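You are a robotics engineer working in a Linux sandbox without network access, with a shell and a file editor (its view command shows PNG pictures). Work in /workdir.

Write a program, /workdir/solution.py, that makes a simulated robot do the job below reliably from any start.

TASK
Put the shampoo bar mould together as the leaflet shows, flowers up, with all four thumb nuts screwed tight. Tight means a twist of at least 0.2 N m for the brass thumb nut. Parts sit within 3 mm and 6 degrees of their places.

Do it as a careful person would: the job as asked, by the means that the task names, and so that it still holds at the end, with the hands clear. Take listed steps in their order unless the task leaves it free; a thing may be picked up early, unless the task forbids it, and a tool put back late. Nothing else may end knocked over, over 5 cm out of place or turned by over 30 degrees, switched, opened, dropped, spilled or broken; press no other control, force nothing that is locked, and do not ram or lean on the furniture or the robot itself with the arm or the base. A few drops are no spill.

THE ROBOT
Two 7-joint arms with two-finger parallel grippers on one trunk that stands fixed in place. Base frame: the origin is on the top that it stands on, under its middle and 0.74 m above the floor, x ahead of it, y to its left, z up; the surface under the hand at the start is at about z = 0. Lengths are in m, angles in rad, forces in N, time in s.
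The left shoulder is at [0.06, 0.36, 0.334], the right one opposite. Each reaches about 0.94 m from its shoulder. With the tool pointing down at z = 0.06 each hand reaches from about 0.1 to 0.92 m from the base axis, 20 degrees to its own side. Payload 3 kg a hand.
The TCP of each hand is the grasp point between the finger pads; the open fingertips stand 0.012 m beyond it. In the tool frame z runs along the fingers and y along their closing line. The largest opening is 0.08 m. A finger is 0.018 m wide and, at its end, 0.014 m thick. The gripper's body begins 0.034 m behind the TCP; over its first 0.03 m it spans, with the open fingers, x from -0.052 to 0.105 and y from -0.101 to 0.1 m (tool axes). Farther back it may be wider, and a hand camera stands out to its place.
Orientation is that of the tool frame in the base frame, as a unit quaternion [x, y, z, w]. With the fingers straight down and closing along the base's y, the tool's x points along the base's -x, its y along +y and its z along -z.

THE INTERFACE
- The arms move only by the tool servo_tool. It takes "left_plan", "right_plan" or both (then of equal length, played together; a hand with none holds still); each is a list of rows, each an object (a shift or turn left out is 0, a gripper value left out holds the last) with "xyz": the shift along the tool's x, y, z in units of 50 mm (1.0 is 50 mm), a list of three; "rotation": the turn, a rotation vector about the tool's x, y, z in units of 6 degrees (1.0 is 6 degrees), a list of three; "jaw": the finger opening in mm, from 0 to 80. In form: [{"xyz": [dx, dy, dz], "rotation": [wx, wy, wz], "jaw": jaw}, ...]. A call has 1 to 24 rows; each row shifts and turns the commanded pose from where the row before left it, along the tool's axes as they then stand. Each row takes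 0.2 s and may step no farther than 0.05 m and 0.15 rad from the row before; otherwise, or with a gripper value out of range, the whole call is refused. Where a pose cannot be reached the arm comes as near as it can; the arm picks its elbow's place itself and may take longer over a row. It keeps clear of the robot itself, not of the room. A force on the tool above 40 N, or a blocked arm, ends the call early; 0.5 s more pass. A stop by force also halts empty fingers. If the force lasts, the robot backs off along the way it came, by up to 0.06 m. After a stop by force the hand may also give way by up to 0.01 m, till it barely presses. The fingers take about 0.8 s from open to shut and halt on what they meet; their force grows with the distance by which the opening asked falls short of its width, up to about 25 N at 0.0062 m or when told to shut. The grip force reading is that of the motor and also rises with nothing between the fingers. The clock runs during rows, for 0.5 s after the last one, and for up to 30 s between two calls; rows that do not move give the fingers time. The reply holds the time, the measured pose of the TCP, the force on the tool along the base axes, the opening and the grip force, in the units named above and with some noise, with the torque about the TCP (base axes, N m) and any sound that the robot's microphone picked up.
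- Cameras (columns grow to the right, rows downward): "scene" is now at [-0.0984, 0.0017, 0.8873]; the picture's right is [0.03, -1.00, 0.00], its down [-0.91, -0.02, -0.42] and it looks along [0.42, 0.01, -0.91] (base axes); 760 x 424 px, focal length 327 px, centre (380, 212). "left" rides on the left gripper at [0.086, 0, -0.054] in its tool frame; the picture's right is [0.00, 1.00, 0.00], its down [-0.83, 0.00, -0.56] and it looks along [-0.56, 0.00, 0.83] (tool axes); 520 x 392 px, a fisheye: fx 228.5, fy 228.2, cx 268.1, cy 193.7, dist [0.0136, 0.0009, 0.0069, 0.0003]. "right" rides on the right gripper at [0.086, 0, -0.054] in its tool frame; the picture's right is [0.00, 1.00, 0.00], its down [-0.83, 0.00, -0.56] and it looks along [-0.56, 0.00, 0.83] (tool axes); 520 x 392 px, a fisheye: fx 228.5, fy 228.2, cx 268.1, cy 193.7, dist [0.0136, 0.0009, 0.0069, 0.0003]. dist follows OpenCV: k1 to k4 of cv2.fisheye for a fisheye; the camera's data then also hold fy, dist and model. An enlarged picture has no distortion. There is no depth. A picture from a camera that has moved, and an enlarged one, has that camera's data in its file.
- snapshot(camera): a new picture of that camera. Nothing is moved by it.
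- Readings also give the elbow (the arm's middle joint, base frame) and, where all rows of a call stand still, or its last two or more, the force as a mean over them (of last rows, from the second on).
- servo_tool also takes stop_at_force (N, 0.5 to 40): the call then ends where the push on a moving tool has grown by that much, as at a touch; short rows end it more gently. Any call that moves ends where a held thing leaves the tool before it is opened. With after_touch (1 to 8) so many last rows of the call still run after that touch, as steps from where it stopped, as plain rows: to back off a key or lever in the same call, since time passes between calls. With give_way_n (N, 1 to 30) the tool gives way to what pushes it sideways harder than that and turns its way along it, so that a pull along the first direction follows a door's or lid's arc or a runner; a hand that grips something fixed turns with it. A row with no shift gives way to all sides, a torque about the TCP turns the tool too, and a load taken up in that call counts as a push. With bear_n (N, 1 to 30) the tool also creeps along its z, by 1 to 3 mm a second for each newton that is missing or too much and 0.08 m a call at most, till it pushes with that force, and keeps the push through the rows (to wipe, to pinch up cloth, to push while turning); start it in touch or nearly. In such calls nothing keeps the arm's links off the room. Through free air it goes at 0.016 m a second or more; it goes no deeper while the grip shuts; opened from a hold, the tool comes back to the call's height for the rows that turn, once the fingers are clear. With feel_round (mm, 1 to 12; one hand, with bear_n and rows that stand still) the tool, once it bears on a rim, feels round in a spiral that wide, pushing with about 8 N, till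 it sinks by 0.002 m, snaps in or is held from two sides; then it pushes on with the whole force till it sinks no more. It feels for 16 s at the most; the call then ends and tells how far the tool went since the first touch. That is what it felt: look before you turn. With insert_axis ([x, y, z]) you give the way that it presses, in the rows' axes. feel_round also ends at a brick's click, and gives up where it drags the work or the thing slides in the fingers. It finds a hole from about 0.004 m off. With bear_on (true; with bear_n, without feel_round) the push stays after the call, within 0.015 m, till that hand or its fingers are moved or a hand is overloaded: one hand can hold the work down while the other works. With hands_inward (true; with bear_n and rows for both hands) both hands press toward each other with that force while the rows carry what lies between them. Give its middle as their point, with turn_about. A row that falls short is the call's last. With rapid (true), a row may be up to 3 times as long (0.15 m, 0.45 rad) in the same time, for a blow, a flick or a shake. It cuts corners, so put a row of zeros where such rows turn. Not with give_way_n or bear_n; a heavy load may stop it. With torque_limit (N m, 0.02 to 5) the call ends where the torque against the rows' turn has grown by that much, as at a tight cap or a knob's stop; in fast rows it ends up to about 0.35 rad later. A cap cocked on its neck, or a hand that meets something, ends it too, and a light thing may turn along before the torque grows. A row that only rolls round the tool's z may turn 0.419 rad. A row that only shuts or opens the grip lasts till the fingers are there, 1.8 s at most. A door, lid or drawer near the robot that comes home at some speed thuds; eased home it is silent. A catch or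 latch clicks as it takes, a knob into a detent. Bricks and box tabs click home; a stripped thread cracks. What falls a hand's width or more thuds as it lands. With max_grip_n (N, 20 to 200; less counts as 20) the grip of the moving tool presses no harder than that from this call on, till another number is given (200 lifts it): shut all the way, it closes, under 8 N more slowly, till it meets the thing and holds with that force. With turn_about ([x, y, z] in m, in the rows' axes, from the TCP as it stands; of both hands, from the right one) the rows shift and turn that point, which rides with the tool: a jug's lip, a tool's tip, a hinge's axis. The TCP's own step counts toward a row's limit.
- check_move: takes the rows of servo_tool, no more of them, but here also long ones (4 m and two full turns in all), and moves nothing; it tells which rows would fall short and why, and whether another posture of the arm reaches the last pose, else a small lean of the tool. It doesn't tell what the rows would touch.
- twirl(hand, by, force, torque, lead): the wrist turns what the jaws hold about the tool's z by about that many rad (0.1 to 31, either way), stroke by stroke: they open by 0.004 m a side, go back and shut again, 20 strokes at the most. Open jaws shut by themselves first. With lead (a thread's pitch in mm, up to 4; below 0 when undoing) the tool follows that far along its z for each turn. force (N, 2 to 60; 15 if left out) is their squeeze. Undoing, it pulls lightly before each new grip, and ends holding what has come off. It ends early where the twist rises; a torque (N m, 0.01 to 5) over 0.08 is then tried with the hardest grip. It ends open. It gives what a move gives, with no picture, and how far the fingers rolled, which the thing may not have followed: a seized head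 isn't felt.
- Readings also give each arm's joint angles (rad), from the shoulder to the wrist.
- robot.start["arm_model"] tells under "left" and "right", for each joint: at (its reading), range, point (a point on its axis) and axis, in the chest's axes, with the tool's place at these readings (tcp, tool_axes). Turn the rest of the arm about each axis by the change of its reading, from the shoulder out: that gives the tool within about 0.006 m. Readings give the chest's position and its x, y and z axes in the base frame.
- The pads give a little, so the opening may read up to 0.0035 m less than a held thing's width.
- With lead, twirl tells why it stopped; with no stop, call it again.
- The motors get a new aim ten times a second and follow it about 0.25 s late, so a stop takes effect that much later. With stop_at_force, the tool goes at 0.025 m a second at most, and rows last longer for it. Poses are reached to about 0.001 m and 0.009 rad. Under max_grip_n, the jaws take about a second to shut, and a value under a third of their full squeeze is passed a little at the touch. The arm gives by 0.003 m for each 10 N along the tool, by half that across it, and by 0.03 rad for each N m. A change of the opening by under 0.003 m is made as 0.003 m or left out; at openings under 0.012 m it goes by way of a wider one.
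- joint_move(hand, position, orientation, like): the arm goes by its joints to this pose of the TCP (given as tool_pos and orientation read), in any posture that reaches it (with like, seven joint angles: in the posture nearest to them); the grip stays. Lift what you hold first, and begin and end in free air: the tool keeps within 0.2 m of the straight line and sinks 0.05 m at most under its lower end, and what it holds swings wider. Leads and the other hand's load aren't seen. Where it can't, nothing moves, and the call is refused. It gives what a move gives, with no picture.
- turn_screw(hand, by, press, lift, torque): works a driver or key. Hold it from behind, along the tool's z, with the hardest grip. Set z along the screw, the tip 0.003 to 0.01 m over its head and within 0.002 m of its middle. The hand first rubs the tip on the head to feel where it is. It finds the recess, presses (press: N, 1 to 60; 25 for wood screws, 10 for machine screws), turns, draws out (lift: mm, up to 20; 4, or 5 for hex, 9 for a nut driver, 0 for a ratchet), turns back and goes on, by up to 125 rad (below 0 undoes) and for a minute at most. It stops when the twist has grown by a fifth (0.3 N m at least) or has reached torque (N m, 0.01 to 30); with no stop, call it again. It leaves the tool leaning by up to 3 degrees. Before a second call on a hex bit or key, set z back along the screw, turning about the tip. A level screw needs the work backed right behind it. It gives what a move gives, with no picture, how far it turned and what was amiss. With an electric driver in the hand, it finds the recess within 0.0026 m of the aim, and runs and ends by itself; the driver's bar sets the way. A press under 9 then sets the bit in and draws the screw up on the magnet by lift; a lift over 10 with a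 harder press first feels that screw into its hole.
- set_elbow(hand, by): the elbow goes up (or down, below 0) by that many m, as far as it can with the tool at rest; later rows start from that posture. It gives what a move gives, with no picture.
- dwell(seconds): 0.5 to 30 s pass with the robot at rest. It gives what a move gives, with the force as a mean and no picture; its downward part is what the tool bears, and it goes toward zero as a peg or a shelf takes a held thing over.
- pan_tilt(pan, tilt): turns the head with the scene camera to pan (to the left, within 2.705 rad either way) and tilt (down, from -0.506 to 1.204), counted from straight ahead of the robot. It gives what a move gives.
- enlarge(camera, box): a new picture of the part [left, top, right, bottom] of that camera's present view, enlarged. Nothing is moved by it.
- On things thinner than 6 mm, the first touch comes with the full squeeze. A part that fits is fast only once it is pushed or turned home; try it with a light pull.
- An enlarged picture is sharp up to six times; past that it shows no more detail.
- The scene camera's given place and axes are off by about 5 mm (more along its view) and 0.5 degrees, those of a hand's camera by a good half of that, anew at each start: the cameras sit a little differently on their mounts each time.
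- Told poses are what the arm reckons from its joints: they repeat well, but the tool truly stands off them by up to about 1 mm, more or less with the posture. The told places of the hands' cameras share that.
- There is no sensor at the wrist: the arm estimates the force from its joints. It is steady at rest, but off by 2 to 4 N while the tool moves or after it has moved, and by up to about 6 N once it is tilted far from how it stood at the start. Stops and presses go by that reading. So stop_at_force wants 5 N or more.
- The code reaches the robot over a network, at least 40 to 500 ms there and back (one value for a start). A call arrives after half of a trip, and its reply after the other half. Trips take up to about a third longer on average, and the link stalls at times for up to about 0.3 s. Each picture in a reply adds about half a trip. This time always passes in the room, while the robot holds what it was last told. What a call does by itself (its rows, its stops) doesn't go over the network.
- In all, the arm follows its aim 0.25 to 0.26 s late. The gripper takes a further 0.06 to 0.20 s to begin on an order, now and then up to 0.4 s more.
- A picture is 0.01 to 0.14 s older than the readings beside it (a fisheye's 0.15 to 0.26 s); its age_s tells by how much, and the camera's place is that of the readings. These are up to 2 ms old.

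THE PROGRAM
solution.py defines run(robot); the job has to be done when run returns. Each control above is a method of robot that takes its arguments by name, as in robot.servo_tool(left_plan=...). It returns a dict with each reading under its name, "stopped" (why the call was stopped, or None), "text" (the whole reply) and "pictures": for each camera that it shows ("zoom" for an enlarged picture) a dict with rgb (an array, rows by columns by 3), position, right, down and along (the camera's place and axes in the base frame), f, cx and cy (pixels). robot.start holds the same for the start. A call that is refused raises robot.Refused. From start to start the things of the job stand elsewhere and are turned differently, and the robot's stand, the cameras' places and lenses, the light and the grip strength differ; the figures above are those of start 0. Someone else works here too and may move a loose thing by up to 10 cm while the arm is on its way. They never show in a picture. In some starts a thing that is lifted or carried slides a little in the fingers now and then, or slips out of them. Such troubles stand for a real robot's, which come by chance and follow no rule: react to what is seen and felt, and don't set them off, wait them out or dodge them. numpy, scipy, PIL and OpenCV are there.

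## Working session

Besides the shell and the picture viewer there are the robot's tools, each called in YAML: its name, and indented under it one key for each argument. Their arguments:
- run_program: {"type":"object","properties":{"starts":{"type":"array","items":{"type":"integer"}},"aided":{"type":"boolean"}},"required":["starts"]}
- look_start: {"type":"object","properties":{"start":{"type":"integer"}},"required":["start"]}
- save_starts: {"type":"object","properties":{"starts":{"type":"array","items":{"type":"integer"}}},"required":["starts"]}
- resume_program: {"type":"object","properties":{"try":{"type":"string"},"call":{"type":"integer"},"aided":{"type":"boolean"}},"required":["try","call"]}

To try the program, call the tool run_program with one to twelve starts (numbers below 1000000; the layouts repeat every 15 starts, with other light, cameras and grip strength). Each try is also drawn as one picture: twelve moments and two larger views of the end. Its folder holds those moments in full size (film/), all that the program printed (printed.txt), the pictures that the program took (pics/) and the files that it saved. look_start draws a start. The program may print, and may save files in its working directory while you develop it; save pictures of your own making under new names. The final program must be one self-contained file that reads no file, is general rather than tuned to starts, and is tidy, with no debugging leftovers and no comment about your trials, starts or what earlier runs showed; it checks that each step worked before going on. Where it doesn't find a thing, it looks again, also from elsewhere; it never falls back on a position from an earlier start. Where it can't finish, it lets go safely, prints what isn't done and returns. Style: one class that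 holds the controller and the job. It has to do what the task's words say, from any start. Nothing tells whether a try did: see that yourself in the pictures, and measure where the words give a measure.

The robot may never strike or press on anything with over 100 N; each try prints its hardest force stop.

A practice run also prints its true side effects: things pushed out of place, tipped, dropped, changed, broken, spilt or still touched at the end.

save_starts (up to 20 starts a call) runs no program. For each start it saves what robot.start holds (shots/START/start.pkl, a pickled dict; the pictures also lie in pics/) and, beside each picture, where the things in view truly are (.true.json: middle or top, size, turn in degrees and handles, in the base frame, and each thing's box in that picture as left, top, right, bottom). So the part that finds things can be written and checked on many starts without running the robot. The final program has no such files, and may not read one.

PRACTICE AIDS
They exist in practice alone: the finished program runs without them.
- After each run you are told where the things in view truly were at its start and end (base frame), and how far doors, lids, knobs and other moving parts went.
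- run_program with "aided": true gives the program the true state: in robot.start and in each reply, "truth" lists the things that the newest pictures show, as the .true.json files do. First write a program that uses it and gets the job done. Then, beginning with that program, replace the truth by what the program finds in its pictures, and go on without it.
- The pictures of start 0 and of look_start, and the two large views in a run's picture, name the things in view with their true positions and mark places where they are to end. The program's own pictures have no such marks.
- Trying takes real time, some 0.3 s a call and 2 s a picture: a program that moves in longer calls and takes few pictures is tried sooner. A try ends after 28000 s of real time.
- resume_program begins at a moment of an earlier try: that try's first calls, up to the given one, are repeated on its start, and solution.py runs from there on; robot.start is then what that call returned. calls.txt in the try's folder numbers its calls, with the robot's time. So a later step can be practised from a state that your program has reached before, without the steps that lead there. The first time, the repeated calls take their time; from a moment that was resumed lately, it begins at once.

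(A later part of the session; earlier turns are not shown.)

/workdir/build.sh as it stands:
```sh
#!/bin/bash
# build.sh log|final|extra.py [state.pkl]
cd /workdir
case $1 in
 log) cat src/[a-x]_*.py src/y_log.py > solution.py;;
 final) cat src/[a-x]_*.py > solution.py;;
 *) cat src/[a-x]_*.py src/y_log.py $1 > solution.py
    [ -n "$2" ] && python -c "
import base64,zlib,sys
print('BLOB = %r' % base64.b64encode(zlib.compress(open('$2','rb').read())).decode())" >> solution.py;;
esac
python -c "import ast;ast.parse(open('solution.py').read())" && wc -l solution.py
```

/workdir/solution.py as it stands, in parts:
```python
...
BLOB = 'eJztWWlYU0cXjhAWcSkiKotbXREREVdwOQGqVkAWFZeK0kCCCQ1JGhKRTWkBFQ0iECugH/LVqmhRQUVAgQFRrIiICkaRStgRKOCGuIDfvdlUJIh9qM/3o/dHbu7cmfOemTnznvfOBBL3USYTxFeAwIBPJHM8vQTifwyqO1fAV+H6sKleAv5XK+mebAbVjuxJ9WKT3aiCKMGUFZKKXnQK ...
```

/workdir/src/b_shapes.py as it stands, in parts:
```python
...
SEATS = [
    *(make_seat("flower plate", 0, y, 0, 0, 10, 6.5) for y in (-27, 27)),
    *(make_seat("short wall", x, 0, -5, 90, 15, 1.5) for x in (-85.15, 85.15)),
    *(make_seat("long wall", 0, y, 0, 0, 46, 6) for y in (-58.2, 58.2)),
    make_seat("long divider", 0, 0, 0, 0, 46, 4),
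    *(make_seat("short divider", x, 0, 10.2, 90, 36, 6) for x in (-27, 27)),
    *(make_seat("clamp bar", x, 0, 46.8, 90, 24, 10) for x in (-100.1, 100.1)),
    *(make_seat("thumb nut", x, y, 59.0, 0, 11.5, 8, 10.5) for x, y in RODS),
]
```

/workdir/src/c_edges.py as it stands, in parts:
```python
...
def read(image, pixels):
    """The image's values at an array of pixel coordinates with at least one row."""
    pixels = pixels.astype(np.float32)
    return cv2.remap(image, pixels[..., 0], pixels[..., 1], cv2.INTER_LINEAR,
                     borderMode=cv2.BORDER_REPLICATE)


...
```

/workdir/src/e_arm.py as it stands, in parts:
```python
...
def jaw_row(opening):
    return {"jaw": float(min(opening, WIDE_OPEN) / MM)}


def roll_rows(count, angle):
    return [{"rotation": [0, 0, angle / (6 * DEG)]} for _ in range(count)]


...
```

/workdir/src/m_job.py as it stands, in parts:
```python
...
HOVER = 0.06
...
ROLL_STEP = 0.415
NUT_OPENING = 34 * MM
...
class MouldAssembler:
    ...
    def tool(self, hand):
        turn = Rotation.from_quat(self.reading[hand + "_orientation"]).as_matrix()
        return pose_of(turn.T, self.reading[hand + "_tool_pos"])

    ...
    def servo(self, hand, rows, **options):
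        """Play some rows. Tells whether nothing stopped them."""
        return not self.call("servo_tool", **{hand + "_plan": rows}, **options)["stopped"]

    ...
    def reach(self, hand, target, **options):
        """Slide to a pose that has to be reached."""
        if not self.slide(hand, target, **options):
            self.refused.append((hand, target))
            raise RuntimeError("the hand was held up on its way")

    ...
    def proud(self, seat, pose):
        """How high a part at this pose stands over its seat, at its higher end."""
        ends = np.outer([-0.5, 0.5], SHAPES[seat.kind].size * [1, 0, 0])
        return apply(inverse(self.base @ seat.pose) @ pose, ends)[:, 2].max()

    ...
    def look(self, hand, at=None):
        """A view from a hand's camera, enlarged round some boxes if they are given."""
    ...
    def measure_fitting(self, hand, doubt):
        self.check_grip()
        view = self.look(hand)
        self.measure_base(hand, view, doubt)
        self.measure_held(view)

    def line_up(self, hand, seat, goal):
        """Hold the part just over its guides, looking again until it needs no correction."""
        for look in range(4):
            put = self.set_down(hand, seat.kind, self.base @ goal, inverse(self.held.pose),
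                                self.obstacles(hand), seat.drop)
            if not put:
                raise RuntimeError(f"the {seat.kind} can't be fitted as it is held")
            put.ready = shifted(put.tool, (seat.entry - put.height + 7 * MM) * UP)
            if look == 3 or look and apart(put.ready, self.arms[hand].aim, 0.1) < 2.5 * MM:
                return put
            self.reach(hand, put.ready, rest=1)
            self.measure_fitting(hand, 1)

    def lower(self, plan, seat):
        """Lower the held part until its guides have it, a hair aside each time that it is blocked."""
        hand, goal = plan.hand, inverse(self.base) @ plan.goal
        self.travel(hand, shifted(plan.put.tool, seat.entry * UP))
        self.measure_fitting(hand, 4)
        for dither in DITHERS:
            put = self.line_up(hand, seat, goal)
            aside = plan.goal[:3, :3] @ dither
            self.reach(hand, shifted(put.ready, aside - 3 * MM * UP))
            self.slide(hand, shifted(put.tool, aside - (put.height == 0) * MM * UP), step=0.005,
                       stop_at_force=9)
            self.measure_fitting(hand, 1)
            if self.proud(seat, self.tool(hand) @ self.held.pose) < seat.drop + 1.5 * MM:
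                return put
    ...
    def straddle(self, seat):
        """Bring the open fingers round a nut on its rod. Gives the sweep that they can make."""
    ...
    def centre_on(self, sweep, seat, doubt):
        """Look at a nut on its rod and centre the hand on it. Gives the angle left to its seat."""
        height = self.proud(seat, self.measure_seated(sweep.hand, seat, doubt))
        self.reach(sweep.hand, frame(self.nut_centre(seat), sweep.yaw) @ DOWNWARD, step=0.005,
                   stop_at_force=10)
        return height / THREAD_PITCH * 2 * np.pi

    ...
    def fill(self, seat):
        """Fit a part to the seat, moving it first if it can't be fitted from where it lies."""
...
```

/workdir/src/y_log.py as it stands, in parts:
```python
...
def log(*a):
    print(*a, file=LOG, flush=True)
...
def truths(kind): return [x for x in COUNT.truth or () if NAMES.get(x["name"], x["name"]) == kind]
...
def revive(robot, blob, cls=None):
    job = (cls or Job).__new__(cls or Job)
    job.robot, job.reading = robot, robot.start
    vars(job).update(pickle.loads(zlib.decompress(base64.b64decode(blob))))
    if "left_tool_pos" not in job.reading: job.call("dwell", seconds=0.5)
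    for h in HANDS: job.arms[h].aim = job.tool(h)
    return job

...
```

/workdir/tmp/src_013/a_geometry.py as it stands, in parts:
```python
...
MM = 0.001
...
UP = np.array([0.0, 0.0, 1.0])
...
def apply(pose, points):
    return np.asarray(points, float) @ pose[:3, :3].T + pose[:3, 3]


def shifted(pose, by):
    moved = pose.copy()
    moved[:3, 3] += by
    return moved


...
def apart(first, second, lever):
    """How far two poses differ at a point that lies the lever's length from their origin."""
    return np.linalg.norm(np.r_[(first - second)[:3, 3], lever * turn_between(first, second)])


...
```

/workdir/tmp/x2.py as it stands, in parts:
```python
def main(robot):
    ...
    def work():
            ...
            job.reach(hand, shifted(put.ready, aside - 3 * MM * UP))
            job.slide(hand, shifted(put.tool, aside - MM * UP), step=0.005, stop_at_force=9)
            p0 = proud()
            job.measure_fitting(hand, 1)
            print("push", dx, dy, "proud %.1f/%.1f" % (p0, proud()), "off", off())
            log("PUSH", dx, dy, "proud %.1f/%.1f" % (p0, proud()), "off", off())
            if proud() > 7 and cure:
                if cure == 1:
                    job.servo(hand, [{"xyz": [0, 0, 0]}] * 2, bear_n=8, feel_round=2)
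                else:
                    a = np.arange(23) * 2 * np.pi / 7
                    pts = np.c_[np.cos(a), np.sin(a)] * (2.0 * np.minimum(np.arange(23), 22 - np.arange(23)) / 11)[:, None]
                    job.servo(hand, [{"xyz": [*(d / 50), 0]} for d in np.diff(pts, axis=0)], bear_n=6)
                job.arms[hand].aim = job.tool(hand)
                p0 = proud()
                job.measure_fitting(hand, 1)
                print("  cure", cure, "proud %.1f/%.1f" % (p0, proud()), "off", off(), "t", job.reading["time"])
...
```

```bash
cd /workdir && cut -c1-260 runs/015_start0/log.txt | head -130
```

```text
    fit#0 v1 measure_base base [306.2 105.1   7.  166.4  -0.1  -0.1] d [-0.8  0.6 -1.2  0.2  0.1  0.1] sup 0.72 sure 0.66 n 729 truth-est [ 0.8 -1.   1.1] yaw 0.6 tilt 0
    fit#1 v1 measure_held thumb nut [421.8 155.  104.8 -13.6   0.2  -0.1] d [-0.5 -0.5  0.8 -0.1  0.4  0. ] sup 0.70 sure 0.67 n 63 truth-est [-0.8  0.   1.2] yaw 0.6 tilt 0
    fit#2 v1 measure_held thumb nut [422.  155.6 104.4 -13.6   0.2   0.1] d [-1.1 -0.5  1.2 -0.1  0.2 -0. ] sup 0.71 sure 0.69 n 62 truth-est [-1.  -0.5  1.6] yaw 0.6 tilt 0
  2 458.7s servo r [421.  154.6 119.   66.4  -0.3   0.1] w 24.9 F [ 0.7  0.6 -0.5] T [0.1, 0.05, 0.04]  
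    fit#3 v2 measure_base base [306.1 105.1   7.  166.4  -0.1  -0.1] d [-0.1 -0.  -1.2  0.2  0.1 -0. ] sup 0.73 sure 0.66 n 725 truth-est [ 0.8 -1.   1.1] yaw 0.6 tilt 0
    fit#4 v2 measure_held thumb nut [421.4 154.3 104.1 -13.6   0.3  -0.4] d [ 0.2 -0.5  0.4 -0.1  0.8  0. ] sup 0.75 sure 0.70 n 62 truth-est [-0.5  0.7  0.9] yaw 0.6 tilt 0
    fit#5 v2 measure_held thumb nut [421.5 154.5 103.9 -13.6   0.3  -0.4] d [-0.1 -0.5  0.6 -0.1  0.8  0. ] sup 0.72 sure 0.68 n 62 truth-est [-0.6  0.4  1.1] yaw 0.6 tilt 0
  4 460.5s servo r [421.3 155.7 115.6  65.9  -1.   -0.1] w 24.9 F [1.2 0.1 1.7] T [0.18, 0.1, 0.09]  
  5 462.0s servo r [421.6 155.5 110.6  65.9  -1.   -0.1] w 24.6 F [ 1.1 -0.3  1.3] T [0.23, 0.0, 0.1] {'stop_at_force': 9} STOP stopped in row 4 (right hand): the force on the tool changed by as much as was asked; the commanded pose now l
    fit#6 v3 measure_base base [306.6 104.8   7.5 166.4  -0.1  -0. ] d [ 0.5 -0.3 -0.7  0.1  0.1  0. ] sup 0.72 sure 0.61 n 549 truth-est [ 0.3 -0.8  0.6] yaw 0.6 tilt 0
    fit#7 v3 measure_held thumb nut [422.6 156.8  94.7 -14.1   0.   -0.9] d [-1.4 -0.3  1.4  0.   1.9  0. ] sup 0.76 sure 0.74 n 62 truth-est [-0.6 -1.   1.3] yaw 1.1 tilt 2
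    fit#8 v3 measure_held thumb nut [422.7 157.2  94.4 -14.1   0.1  -1.1] d [-1.7 -0.3  1.7 -0.   2.1  0. ] sup 0.78 sure 0.75 n 62 truth-est [-0.8 -1.3  1.6] yaw 1.1 tilt 2
PUSH 0 0 proud 10.3/8.9 off [0.6 1.6]
  7 463.7s servo r [421.4 155.3 118.4  65.9  -1.   -0.1] w 24.6 F [-0.5 -0.7  0.1] T [0.26, -0.09, -0.05] {'stop_at_force': 15} 
  8 464.9s servo r [421.1 153.6 120.4  66.4  -2.1  -0.1] w 24.6 F [-1.  -1.7  1.4] T [0.26, -0.06, -0.08]  
    fit#9 v4 measure_base base [306.5 105.    7.6 166.4  -0.2  -0.1] d [-0.1  0.2 -0.6  0.1  0.2  0. ] sup 0.72 sure 0.65 n 662 truth-est [ 0.4 -0.9  0.5] yaw 0.6 tilt 0
    fit#10 v4 measure_held thumb nut [422.3 155.4 104.5 -13.6  -0.2   0.3] d [-1.5 -0.4  1.5 -0.   1.8  0. ] sup 0.69 sure 0.66 n 62 truth-est [-1.3 -1.4  1.5] yaw 1.6 tilt 1
    fit#11 v4 measure_held thumb nut [422.3 155.4 104.4 -13.6  -0.1  -0.2] d [-1.6 -0.3  1.6 -0.   2.2  0. ] sup 0.66 sure 0.63 n 62 truth-est [-1.3 -1.5  1.6] yaw 1.6 tilt 1
  10 466.5s servo r [421.1 153.5 117.4  66.4  -2.1  -0.1] w 24.6 F [-1.1 -1.6  1.8] T [0.12, -0.01, 0.01]  
  11 468.1s servo r [421.9 154.  110.5  66.4  -2.1  -0.1] w 24.6 F [-0.7 -1.7  2.6] T [0.13, -0.01, 0.09] {'stop_at_force': 9} STOP stopped in row 4 (right hand): the force on the tool changed by as much as was asked; the commanded pose now l
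    fit#12 v5 measure_base base [306.7 104.6   7.7 166.3  -0.1  -0. ] d [ 0.2 -0.4 -0.5  0.   0.1 -0.1] sup 0.77 sure 0.71 n 640 truth-est [ 0.3 -0.6  0.3] yaw 0.7 tilt 0
    fit#13 v5 measure_held thumb nut [422.8 155.1  94.9 -13.6  -0.2   0.4] d [-0.8 -0.4  1.1  0.   1.7  0. ] sup 0.76 sure 0.74 n 62 truth-est [-0.8 -1.1  1.1] yaw 1.6 tilt 0
    fit#14 v5 measure_held thumb nut [422.9 155.3  94.8 -13.6  -0.1   0. ] d [-1.  -0.4  1.2  0.   2.1 -0. ] sup 0.76 sure 0.74 n 62 truth-est [-0.9 -1.3  1.2] yaw 1.6 tilt 0
PUSH 0.6 0 proud 8.8/8.9 off [0.8 0.1]
  13 469.9s servo r [421.8 153.9 119.9  66.4  -2.1  -0.1] w 24.6 F [ 1.1 -0.8 -0.9] T [0.18, 0.07, -0.08] {'stop_at_force': 15} 
  14 471.1s servo r [421.5 153.8 120.4  66.4  -2.1  -0.1] w 24.6 F [ 0.7 -0.6 -0.9] T [0.16, 0.05, -0.11]  
    fit#15 v6 measure_base base [306.7 104.6   7.8 166.4  -0.1   0. ] d [ 0.1 -0.  -0.4  0.   0.1  0.1] sup 0.74 sure 0.68 n 678 truth-est [ 0.2 -0.6  0.3] yaw 0.6 tilt 0
    fit#16 v6 measure_held thumb nut [422.6 155.2 104.7 -13.6  -0.2   0.4] d [-1.2 -0.4  1.3 -0.   1.7  0. ] sup 0.74 sure 0.72 n 62 truth-est [-0.6 -1.2  1.3] yaw 1.6 tilt 0
    fit#17 v6 measure_held thumb nut [422.5 155.1 104.7 -13.6  -0.1  -0. ] d [-1.  -0.4  1.2 -0.   2.1  0. ] sup 0.72 sure 0.69 n 62 truth-est [-0.5 -1.1  1.3] yaw 1.6 tilt 0
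  16 472.7s servo r [422.7 154.  117.7  66.4  -2.1  -0.1] w 24.6 F [ 0.5 -0.8 -0.8] T [0.15, 0.04, 0.05]  
  17 474.3s servo r [422.3 154.5 110.3  66.4  -2.1  -0.1] w 24.6 F [0.2 0.5 0.1] T [0.02, 0.14, -0.02] {'stop_at_force': 9} STOP stopped in row 4 (right hand): the force on the tool changed by as much as was asked; the commanded pose now l
    fit#18 v7 measure_base base [306.7 105.    7.5 166.3  -0.1  -0. ] d [-0.1  0.4 -0.7  0.   0.1 -0.1] sup 0.78 sure 0.72 n 652 truth-est [ 0.3 -1.   0.5] yaw 0.7 tilt 0
    fit#19 v7 measure_held thumb nut [423.4 155.8  94.6 -13.6  -0.2   0.3] d [-1.1 -0.5  1.2 -0.   1.7 -0. ] sup 0.76 sure 0.73 n 61 truth-est [-0.4 -0.8  1.4] yaw 1.6 tilt 0
    fit#20 v7 measure_held thumb nut [423.2 155.4  94.8 -13.6  -0.1  -0.1] d [-0.6 -0.5  1.   0.   2.2 -0. ] sup 0.76 sure 0.73 n 61 truth-est [-0.2 -0.4  1.2] yaw 1.6 tilt 0
PUSH 1.2 0 proud 8.6/8.8 off [1.4 0.5]
  19 492.3s servo r [422.  152.9 106.9  67.2  -1.4   0.3] w 24.2 F [ 1.7 -7.   7.5] T [0.26, 0.04, -0.05] {'bear_n': 8, 'feel_round': 2} 
      | the right tool went since the first touch: [-0.0004, -0.0014, -0.0036]
    fit#21 v8 measure_base base [307.  104.3   8.1 166.2  -0.1   0. ] d [ 0.4 -0.7 -0.1  0.   0.1 -0.1] sup 0.86 sure 0.81 n 597 truth-est [ 0.9 -0.3 -0. ] yaw -0.2 tilt 0
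    fit#22 v8 measure_held thumb nut [423.3 155.3  91.2 -12.9   0.4   0.1] d [-2.3 -0.4  1.3 -0.1  1.4  0. ] sup 0.73 sure 0.70 n 60 truth-est [-0.4 -1.3  0.8] yaw 6.9 tilt 0
    fit#23 v8 measure_held thumb nut [423.3 155.3  91.2 -12.9   0.5  -0.3] d [-2.4 -0.4  1.3 -0.1  1.8  0. ] sup 0.73 sure 0.70 n 60 truth-est [-0.4 -1.4  0.8] yaw 6.9 tilt 0
CURE 1 proud 5.3/4.8 off [0.9 0.8]
  21 494.4s servo r [419.7 154.9 116.8  66.3  -1.3   0.7] w 24.2 F [-0.6 -0.4  0.7] T [0.04, -0.19, -0.07] {'stop_at_force': 15} 
  22 495.6s servo r [419.1 154.  117.2  65.4  -1.6   0.1] w 24.2 F [-0.4  0.  -0.4] T [0.08, -0.06, -0.06]  
    fit#24 v9 measure_base base [306.2 105.4   7.7 166.7  -0.1  -0. ] d [-0.8  1.1 -0.5  0.   0.1  0.5] sup 0.81 sure 0.79 n 618 truth-est [ 0.7 -0.4  0.3] yaw 0.3 tilt 0
    fit#25 v9 measure_held thumb nut [420.2 155.6 101.8 -14.6  -0.    0.9] d [-1.6 -0.4  1.   0.   0.6 -0. ] sup 0.70 sure 0.66 n 61 truth-est [-0.2 -0.5  0.2] yaw 7.6 tilt 2
    fit#26 v9 measure_held thumb nut [420.3 155.9 101.6 -14.5  -0.    0.8] d [-1.8 -0.4  1.1  0.   0.7 -0. ] sup 0.73 sure 0.69 n 61 truth-est [-0.3 -0.8  0.4] yaw 7.5 tilt 2
  24 497.4s servo r [418.1 157.1 116.6  66.   -0.8   0.4] w 24.2 F [-1.1 -0.5  0.1] T [0.07, -0.18, -0.05]  
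    fit#27 v10 measure_base base [306.4 105.3   7.6 166.8  -0.1  -0. ] d [ 0.1 -0.2 -0.6  0.   0.1  0.1] sup 0.80 sure 0.77 n 601 truth-est [ 0.6 -0.3  0.4] yaw 0.2 tilt 0
    fit#28 v10 measure_held thumb nut [419.1 158.6 101.2 -14.    0.3   0.4] d [-1.6 -0.4  1.   0.   0.5 -0. ] sup 0.73 sure 0.68 n 61 truth-est [-1.1 -0.6  0.8] yaw 7.0 tilt 1
    fit#29 v10 measure_held thumb nut [419.2 159.  100.9 -14.    0.3   0.5] d [-2.  -0.4  1.2  0.   0.4 -0. ] sup 0.74 sure 0.69 n 61 truth-est [-1.3 -0.9  1.1] yaw 7.0 tilt 1
  26 498.9s servo r [417.  157.5 113.3  65.9  -0.4   0.2] w 24.2 F [-1.7 -0.4  0.8] T [0.14, -0.2, 0.02]  
  27 500.3s servo r [417.  157.7 112.3  66.   -0.4   0.3] w 24.2 F [-0.6 -0.7  0.5] T [0.25, -0.09, 0.02] {'stop_at_force': 9} STOP stopped in row 3 (right hand): the force on the tool changed by as much as was asked; the commanded pose now l
    fit#30 v11 measure_base base [306.1 105.7   7.3 166.8  -0.1  -0. ] d [-0.2  0.4 -0.9  0.   0.1 -0. ] sup 0.80 sure 0.78 n 608 truth-est [ 0.8 -0.6  0.7] yaw 0.2 tilt 0
    fit#31 v11 measure_held thumb nut [418.1 159.3  96.8 -14.    0.2  -0. ] d [-1.8 -0.4  1.1  0.   0.5 -0. ] sup 0.75 sure 0.72 n 61 truth-est [-0.1 -0.3  1.2] yaw 7.0 tilt 1
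    fit#32 v11 measure_held thumb nut [418.2 159.5  96.6 -14.    0.2  -0. ] d [-2.  -0.4  1.2  0.   0.4  0. ] sup 0.75 sure 0.71 n 61 truth-est [-0.2 -0.5  1.4] yaw 7.0 tilt 1
PUSH -1.2 0 proud 10.9/11.1 off [-3.   2.4]
  29 506.0s servo r [417.3 158.2 112.3  66.   -0.5   0.1] w 24.2 F [-1.7 -0.9  6.1] T [0.22, 0.0, 0.03] {'bear_n': 6} 
    fit#33 v12 measure_base base [306.1 105.6   7.3 166.8  -0.1  -0. ] d [ 0.  -0.  -0.9  0.   0.1  0. ] sup 0.78 sure 0.76 n 604 truth-est [ 0.8 -0.6  0.7] yaw 0.2 tilt 0
    fit#34 v12 measure_held thumb nut [418.4 159.8  96.7 -14.    0.1   0.1] d [-1.8 -0.4  1.1  0.   0.4  0. ] sup 0.75 sure 0.71 n 60 truth-est [-0.4 -0.8  1.3] yaw 7.0 tilt 1
    fit#35 v12 measure_held thumb nut [418.5 160.2  96.5 -14.    0.1   0.1] d [-2.2 -0.4  1.3  0.   0.4  0. ] sup 0.77 sure 0.74 n 61 truth-est [-0.6 -1.1  1.5] yaw 7.0 tilt 1
CURE 2 proud 11.0/11.0 off [-2.7  2.9]
  31 507.9s servo r [417.  157.9 117.   66.   -0.4   0.3] w 24.2 F [-1.  -0.7 -0.7] T [0.22, -0.02, -0.13] {'stop_at_force': 15} 
  32 509.1s servo r [419.6 155.  117.8  66.5  -0.4   0.2] w 24.2 F [-0.5  0.1 -0.9] T [0.02, -0.04, -0.14]  
    fit#36 v13 measure_base base [306.3 105.6   7.7 166.8  -0.1  -0. ] d [ 0.1 -0.  -0.5  0.   0.1 -0. ] sup 0.82 sure 0.79 n 609 truth-est [ 0.6 -0.6  0.3] yaw 0.2 tilt 0
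    fit#37 v13 measure_held thumb nut [420.6 156.4 102.3 -13.5   0.2  -0.1] d [-1.6 -0.4  1.   0.   0.5  0. ] sup 0.71 sure 0.67 n 61 truth-est [-0.7 -0.4  0.7] yaw 7.5 tilt 1
    fit#38 v13 measure_held thumb nut [420.8 156.8 102.1 -13.5   0.2  -0.1] d [-2.  -0.4  1.3  0.   0.5  0. ] sup 0.70 sure 0.66 n 60 truth-est [-0.8 -0.8  0.9] yaw 7.5 tilt 1
  34 510.7s servo r [420.1 155.7 114.3  66.5  -0.4   0.2] w 24.2 F [-1.4 -0.6 -0.2] T [0.05, -0.16, -0.06]  
  35 512.4s servo r [420.9 155.7 107.   66.5  -0.4   0.2] w 24.2 F [-0.8 -0.3  1.6] T [0.11, -0.08, 0.01] {'stop_at_force': 9} STOP stopped in row 4 (right hand): the force on the tool changed by as much as was asked; the commanded pose now l
    fit#39 v14 measure_base base [306.3 105.6   7.8 166.9  -0.1  -0. ] d [-0.   0.  -0.4  0.   0.1  0.1] sup 0.82 sure 0.76 n 596 truth-est [ 0.7 -0.6  0.3] yaw 0.1 tilt 0
    fit#40 v14 measure_held thumb nut [421.9 157.1  91.6 -13.5   0.3  -0.3] d [-1.6 -0.5  0.9 -0.   0.7  0. ] sup 0.71 sure 0.68 n 60 truth-est [-1.  -0.1  0.4] yaw 7.5 tilt 0
    fit#41 v14 measure_held thumb nut [422.1 157.4  91.4 -13.5   0.3  -0.3] d [-1.9 -0.4  1.1 -0.   0.7  0. ] sup 0.71 sure 0.68 n 60 truth-est [-1.1 -0.4  0.6] yaw 7.5 tilt 0
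PUSH 0 1.2 proud 5.5/5.5 off [0.8 0. ]
  37 514.4s servo r [419.9 155.8 120.1  66.9  -0.6   0.4] w 24.2 F [-0.8 -0.2 -0.7] T [0.09, -0.04, -0.12] {'stop_at_force': 15} 
  38 515.6s servo r [420.1 154.6 119.8  66.9  -0.6   0.4] w 24.2 F [-1.1 -0.4 -0.6] T [0.11, -0.03, -0.03]  
    fit#42 v15 measure_base base [306.4 105.8   7.6 166.9  -0.1  -0. ] d [ 0.1  0.2 -0.6  0.   0.1  0. ] sup 0.84 sure 0.81 n 734 truth-est [ 0.6 -0.7  0.4] yaw 0.1 tilt 0
    fit#43 v15 measure_held thumb nut [420.9 155.8 104.6 -13.1   0.5   0.4] d [-1.2 -0.4  0.7 -0.   0.2  0. ] sup 0.70 sure 0.66 n 60 truth-est [-1.   0.3  0.4] yaw 7.1 tilt 1
    fit#44 v15 measure_held thumb nut [421.  155.9 104.5 -13.1   0.5   0.5] d [-1.4 -0.4  0.8 -0.   0.2  0. ] sup 0.70 sure 0.66 n 60 truth-est [-1.   0.2  0.5] yaw 7.1 tilt 1
  40 517.2s servo r [420.  153.9 116.8  66.9  -0.1   0.4] w 24.2 F [ 0.1 -1.4 -0.1] T [0.2, 0.18, 0.04]  
  41 519.0s servo r [420.7 155.6 107.3  66.9  -0.3   0.3] w 24.2 F [0.3 1.2 2. ] T [0.22, -0.03, 0.07] {'stop_at_force': 9} STOP stopped in row 4 (right hand): the force on the tool changed by as much as was asked; the commanded pose now l
    fit#45 v16 measure_base base [306.2 105.7   7.7 166.9  -0.   -0.1] d [-0.1 -0.1 -0.5  0.1  0.  -0. ] sup 0.82 sure 0.76 n 633 truth-est [ 0.8 -0.6  0.3] yaw 0.1 tilt 0
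    fit#46 v16 measure_held thumb nut [421.7 157.   91.9 -13.1   0.4  -0.3] d [-1.6 -0.4  0.9 -0.   0.7  0. ] sup 0.70 sure 0.66 n 61 truth-est [-0.7 -0.1  1.1] yaw 7.1 tilt 0
    fit#47 v16 measure_held thumb nut [421.8 157.4  91.7 -13.1   0.4  -0.3] d [-2.  -0.4  1.1 -0.   0.6  0. ] sup 0.70 sure 0.66 n 60 truth-est [-0.9 -0.4  1.3] yaw 7.1 tilt 0
PUSH 0 -1.2 proud 6.1/5.8 off [ 0.6 -0. ]
  43 520.8s servo r [419.9 154.3 119.7  66.9  -0.2   0.3] w 24.2 F [-0.7  0.2 -0.2] T [0.13, 0.11, -0.05] {'stop_at_force': 15} 
  44 522.0s servo r [419.6 154.5 120.1  66.9  -0.6   0.4] w 24.2 F [-0.6  0.3  0.4] T [0.09, 0.11, -0.03]  
    fit#48 v17 measure_base base [306.7 105.1   7.8 166.5  -0.1  -0. ] d [ 0.5 -0.6 -0.4  0.1  0.1 -0.4] sup 0.81 sure 0.78 n 660 truth-est [ 0.2 -0.1  0.3] yaw 0.5 tilt 0
    fit#49 v17 measure_held thumb nut [420.5 155.8 104.8 -13.1   0.4   0.7] d [-1.3 -0.4  0.8  0.  -0.  -0. ] sup 0.68 sure 0.63 n 61 truth-est [-0.5  0.3  0.2] yaw 7.1 tilt 2
    fit#50 v17 measure_held thumb nut [420.6 156.1 104.6 -13.1   0.4   0.9] d [-1.6 -0.4  1.  -0.  -0.2  0. ] sup 0.70 sure 0.66 n 61 truth-est [-0.6  0.1  0.4] yaw 7.1 tilt 2
  46 523.6s servo r [422.3 154.7 116.1  66.4   0.1   0.3] w 24.2 F [-2.1  0.2  0.2] T [0.04, -0.27, -0.03]  
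  47 525.0s servo r [422.4 155.1 111.3  66.4   0.1   0.3] w 24.2 F [-0.8 -0.5  1.4] T [0.12, -0.08, 0.11] {'stop_at_force': 9} STOP stopped in row 3 (right hand): the force on the tool changed by as much as was asked; the commanded pose now l
    fit#51 v18 measure_base base [306.7 105.3   7.6 166.4  -0.1  -0. ] d [-0.1  0.1 -0.6  0.1  0.1 -0. ] sup 0.81 sure 0.79 n 623 truth-est [ 0.3 -0.2  0.5] yaw 0.6 tilt 0
    fit#52 v18 measure_held thumb nut [423.3 156.3  95.9 -13.6   0.5  -0.3] d [-1.5 -0.4  0.9 -0.   0.3  0. ] sup 0.70 sure 0.67 n 61 truth-est [-0.3 -0.3  1.1] yaw 7.6 tilt 1
    fit#53 v18 measure_held thumb nut [423.3 156.3  95.9 -13.6   0.5  -0.3] d [-1.4 -0.4  0.9 -0.1  0.4  0. ] sup 0.70 sure 0.67 n 61 truth-est [-0.3 -0.3  1.1] yaw 7.6 tilt 1
PUSH 1.3 1.3 proud 9.9/10.0 off [1.3 0.5]
  49 539.1s servo r [421.8 154.5 106.8  67.    0.6   0.5] w 24.2 F [-1.3  0.1  1.2] T [0.34, -0.05, -0.03] {'bear_n': 8, 'feel_round': 2} STOP stopped in row 2 (right hand): it sank and bears again, or is held from two sides; the commanded pose is now t
      | the right tool went since the first touch: [-0.0008, -0.0004, -0.0043]
    fit#54 v19 measure_base base [306.9 105.1   7.5 166.5  -0.1  -0. ] d [ 0.2 -0.2 -0.7  0.1  0.1  0. ] sup 0.83 sure 0.79 n 582 truth-est [ 0.1 -0.   0.6] yaw 0.5 tilt 0
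    fit#55 v19 measure_held thumb nut [422.6 155.5  91.6 -12.9   0.7  -0.8] d [-1.4 -0.5  0.7 -0.   0.3  0. ] sup 0.68 sure 0.64 n 60 truth-est [-0.7 -0.6  0.4] yaw 7.9 tilt 0
    fit#56 v19 measure_held thumb nut [422.8 156.2  91.2 -12.9   0.7  -0.6] d [-2.1 -0.4  1.1 -0.1  0.1  0. ] sup 0.68 sure 0.64 n 61 truth-est [-0.9 -1.2  0.8] yaw 7.9 tilt 0
CURE 1 proud 5.5/5.9 off [ 0.5 -0.1]
  51 541.0s servo r [421.5 154.5 119.9  67.2   0.6   0.5] w 24.2 F [ 0.2 -0.1 -0.3] T [0.05, 0.08, -0.09] {'stop_at_force': 15} 
  52 542.2s servo r [421.3 154.4 119.9  66.6  -0.    0.3] w 24.2 F [-0.7  0.2  0.5] T [0.07, -0.04, -0.1]  
    fit#57 v20 measure_base base [306.7 105.    7.4 166.3  -0.1  -0.1] d [-0.2 -0.1 -0.8  0.1  0.1 -0.1] sup 0.82 sure 0.79 n 734 truth-est [ 1.3 -0.9  0.6] yaw 0.7 tilt 0
    fit#58 v20 measure_held thumb nut [422.1 155.3 104.8 -13.4   0.2   0.5] d [-1.2 -0.5  0.6  0.  -0.4  0. ] sup 0.70 sure 0.66 n 60 truth-est [-0.2  0.7  0.2] yaw 7.4 tilt 2
    fit#59 v20 measure_held thumb nut [422.3 155.9 104.5 -13.4   0.1   0.9] d [-1.8 -0.4  0.9 -0.  -0.8  0. ] sup 0.70 sure 0.65 n 60 truth-est [-0.3  0.2  0.5] yaw 7.4 tilt 2
  54 543.7s servo r [420.1 153.3 116.2  66.5   0.5   0.1] w 24.2 F [-0.9 -0.2  0.6] T [0.14, 0.02, 0.06]  
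  55 545.5s servo r [421.8 153.9 107.2  66.5   0.3   0. ] w 24.2 F [ 2.5 -0.1  1. ] T [0.15, 0.0, 0.11] {'stop_at_force': 9} STOP stopped in row 4 (right hand): the force on the tool changed by as much as was asked; the commanded pose now l
    fit#60 v21 measure_base base [306.6 105.1   7.4 166.3  -0.1  -0.1] d [-0.1  0.1 -0.8  0.2  0.1 -0. ] sup 0.81 sure 0.76 n 640 truth-est [ 0.3 -0.9  0.6] yaw 0.7 tilt 0
    fit#61 v21 measure_held thumb nut [422.8 155.3  91.7 -13.5   0.1  -0.4] d [-1.7 -0.4  0.9 -0.   0.1  0. ] sup 0.69 sure 0.67 n 61 truth-est [-0.8 -0.3  1.3] yaw 7.5 tilt 0
    fit#62 v21 measure_held thumb nut [423.2 156.4  91.1 -13.5   0.    0.2] d [-2.9 -0.3  1.6 -0.  -0.5 -0. ] sup 0.73 sure 0.69 n 61 truth-est [-1.2 -1.4  1.9] yaw 7.5 tilt 0
PUSH -1.3 -1.3 proud 6.3/5.8 off [0.8 0.1]
  57 547.5s servo r [419.9 153.7 119.3  66.5   0.4   0.1] w 24.2 F [-1.  -0.8  0.3] T [0.18, -0.03, -0.07] {'stop_at_force': 15} 
  58 548.7s servo r [421.  153.5 120.1  66.5  -0.    0.3] w 24.2 F [-1.8  0.3 -0.3] T [0.03, -0.07, -0.09]  
    fit#63 v22 measure_base base [306.2 104.7   7.6 166.4  -0.1  -0.1] d [-0.5 -0.3 -0.6  0.1  0.1  0.1] sup 0.84 sure 0.81 n 733 truth-est [ 0.8 -0.6  0.4] yaw 0.6 tilt 0
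    fit#64 v22 measure_held thumb nut [421.8 154.3 105.  -13.5   0.2   0.5] d [-1.  -0.5  0.6 -0.  -0.4  0. ] sup 0.70 sure 0.65 n 61 truth-est [-0.8  0.8 -0. ] yaw 7.5 tilt 2
    fit#65 v22 measure_held thumb nut [422.1 155.3 104.4 -13.5   0.1   1.2] d [-2.1 -0.4  1.2 -0.  -1.2  0. ] sup 0.72 sure 0.68 n 61 truth-est [-1.1 -0.2  0.6] yaw 7.5 tilt 2
  60 550.2s servo r [420.8 154.  116.5  66.5   0.4  -0. ] w 24.2 F [-1.7 -0.5 -0.5] T [0.11, -0.22, 0.05]  
  61 551.9s servo r [420.8 154.2 107.1  66.5   0.4   0.1] w 24.2 F [-2.1 -0.4  0.3] T [0.06, -0.16, 0.17] {'stop_at_force': 9} STOP stopped in row 4 (right hand): the force on the tool changed by as much as was asked; the commanded pose now l
    fit#66 v23 measure_base base [306.  104.6   7.7 166.5  -0.1  -0.1] d [-0.2 -0.1 -0.5  0.1  0.1  0.1] sup 0.84 sure 0.79 n 632 truth-est [ 0.9 -0.6  0.4] yaw 0.5 tilt 0
    fit#67 v23 measure_held thumb nut [421.8 155.6  91.6 -13.5   0.2  -0.3] d [-1.8 -0.4  1.  -0.1 -0.   0. ] sup 0.70 sure 0.66 n 61 truth-est [-0.9 -0.6  0.4] yaw 7.5 tilt 0
    fit#68 v23 measure_held thumb nut [422.  156.   91.3 -13.5   0.2  -0.2] d [-2.2 -0.4  1.3 -0.1 -0.2  0. ] sup 0.71 sure 0.67 n 61 truth-est [-1.  -1.   0.7] yaw 7.5 tilt 0
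PUSH 0 0 proud 6.0/5.6 off [0.6 0.4]
  63 553.8s servo r [420.5 154.3 119.5  66.5   0.4   0.1] w 24.2 F [-0.9 -1.3 -1.3] T [0.2, -0.07, -0.25] {'stop_at_force': 15} 
```

```bash
cd /workdir && python - <<'E'
p='src/m_job.py'; s=open(p).read()
s=s.replace('''            self.reach(hand, put.ready, rest=1)
            self.measure_fitting(hand, 1)

''','''            self.reach(hand, put.ready, rest=1)
            if apart(self.tool(hand), put.ready, 0) > 1.8 * MM:
                self.arms[hand].aim = self.tool(hand)
            self.measure_fitting(hand, 1)

    def has_entered(self, hand, seat):
        self.measure_fitting(hand, 1)
        return self.proud(seat, self.tool(hand) @ self.held.pose) < seat.drop + 1.5 * MM

    def feel_in(self, hand, seat):
        """Feel round with a nut that rests on its rod's tip. Tells whether it has slid on."""
        self.servo(hand, roll_rows(2, 0), bear_n=8, feel_round=2)
        self.arms[hand].aim = self.tool(hand)
        return self.has_entered(hand, seat)

''')
s=s.replace('''            self.measure_fitting(hand, 1)
            if self.proud(seat, self.tool(hand) @ self.held.pose) < seat.drop + 1.5 * MM:
                return put
''','''            if self.has_entered(hand, seat) or seat.kind == "thumb nut" and self.feel_in(hand, seat):
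                return put
''')
s=s.replace('''roll_rows(2, 0), bear_n''','''[{"xyz": [0, 0, 0]}] * 2, bear_n''')
open(p,'w').write(s)
p='src/b_shapes.py'; s=open(p).read()
s=s.replace('59.0, 0, 11.5, 8, 10.5)','59.0, 0, 11.5, 5.8, 7)')
open(p,'w').write(s)
E
cat > tmp/x3.py <<'E'

def main(robot):
    job = revive(robot, BLOB)
    def tell(tag, seat):
        c = apply(job.base @ seat.pose, [0, 0, 0])
        n = min(truths("thumb nut"), key=lambda x: np.linalg.norm(x["centre"] - c))
        b = min(truths("clamp bar"), key=lambda x: np.linalg.norm(x["centre"] - c))
        s = "%s t %.0f nut %s %s %s bar %s %s %s base %s" % (tag, job.reading["time"], n["centre"], n["yaw"], n["foot_top_z"], b["centre"][2], b["tilt"], b["foot_top_z"], truths("base")[0]["yaw"])
        log("##", s)
        return b["foot_top_z"][1]
    def strokes(seat, total):
        sweep = job.straddle(seat); hand = sweep.hand; done = 0
        for count in total:
            rows = ([jaw_row(0), {"xyz": [0, 0, 0.025]}] + roll_rows(count, ROLL_STEP) + [jaw_row(NUT_OPENING), {"xyz": [0, 0, -0.025]}] + roll_rows(count, -ROLL_STEP))
            job.servo(hand, rows); done += count * ROLL_STEP
            job.centre_on(sweep, seat, 1)
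            if tell("rolled %.1f" % done, seat) > 0.0885: break
        return sweep
    def work():
        hand, seat = "right", SEATS[11]
        job.measure_fitting(hand, 2)
        job.fill(seat)
        tell("on", seat)
        sweep = strokes(seat, [10] * 7)
        job.reach(sweep.hand, shifted(job.arms[sweep.hand].aim, HOVER * UP), step=0.025)
        job.fill(SEATS[12])
        tell("on", SEATS[12])
        sweep = strokes(SEATS[12], [10] * 7 + [3] * 6)
        for seat in (SEATS[12], SEATS[11]):
            if seat is SEATS[11]:
                job.reach(sweep.hand, shifted(job.arms[sweep.hand].aim, HOVER * UP), step=0.025)
                sweep = job.straddle(seat)
            hand = sweep.hand
            for k in range(3):
                job.servo(hand, [jaw_row(0)])
                for j in range(2):
                    job.servo(hand, roll_rows(10, 0.1) + [{"xyz": [0, 0, 0]}] * 2)
                    job.look(hand); tell("held", seat)
                job.servo(hand, [jaw_row(NUT_OPENING)] + [{"xyz": [0, 0, 0]}] * 2)
                job.servo(hand, roll_rows(5, -0.4))
                job.centre_on(sweep, seat, 1); tell("open", seat)
    return job, work
E
./build.sh tmp/x3.py tmp/state_013.pkl
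```

```text
1749 solution.py
```

resume_program:
  try: "013_start0"
  call: 294
  aided: true

```text
start 0: the program ran to its end; ended at 798 s after 190 calls; force stops 0; side effects: none; picture: runs/016_start0/film.png
truly, at the start (base frame, m): mould base middle [0.307, 0.104, 0.053], turned 167.0 degrees; flower plate middle [0.428, -0.07, 0.013], turned 0.0 degrees; short wall middle [0.368, 0.372, 0.034], turned 0.0 degrees; long wall middle [0.368, 0.28, 0.031], turned 0.0 degrees; short divider middle [0.428, -0.205, 0.026], turned 0.0 degrees; clamp bar middle [0.458, 0.498, 0.014], turned -18.0 degrees; flower plate middle [0.428, -0.148, 0.013], turned 0.0 degrees; short wall middle [0.368, 0.418, 0.034], turned 0.0 degrees; long wall middle [0.368, 0.326, 0.031], turned 0.0 degrees; short divider middle [0.428, -0.252, 0.026], turned 0.0 degrees; clamp bar middle [0.308, -0.15, 0.014], turned -90.0 degrees; long divider middle [0.493, 0.11, 0.031], turned -90.0 degrees; brass thumb nut middle [0.269, -0.045, 0.015], turned -5.0 degrees; brass thumb nut middle [0.121, -0.136, 0.007], turned 20.0 degrees; brass thumb nut middle [0.24, -0.32, 0.007], turned 108.0 degrees; brass thumb nut middle [0.125, -0.241, 0.007], turned 83.0 degrees
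truly, at the end (base frame, m): mould base middle [0.308, 0.105, 0.053], turned 167.0 degrees; flower plate middle [0.315, 0.132, 0.033], turned -13.0 degrees; short wall middle [0.39, 0.086, 0.049], turned -103.0 degrees; long wall middle [0.321, 0.161, 0.051], turned -13.0 degrees; short divider middle [0.334, 0.1, 0.056], turned 77.0 degrees; clamp bar middle [0.211, 0.129, 0.081], turned -103.0 degrees; flower plate middle [0.302, 0.079, 0.033], turned 167.0 degrees; short wall middle [0.225, 0.125, 0.049], turned -103.0 degrees; long wall middle [0.294, 0.049, 0.051], turned 166.0 degrees; short divider middle [0.282, 0.111, 0.056], turned 77.0 degrees; clamp bar middle [0.405, 0.082, 0.081], turned -103.0 degrees; long divider middle [0.308, 0.105, 0.051], turned -13.0 degrees; brass thumb nut middle [0.423, 0.156, 0.094], turned 174.0 degrees; brass thumb nut middle [0.388, 0.008, 0.093], turned -94.0 degrees; brass thumb nut middle [0.24, -0.32, 0.007], turned 108.0 degrees; brass thumb nut middle [0.125, -0.241, 0.007], turned 83.0 degrees
fitted 13 calls 190 views 61 time 797.7
```

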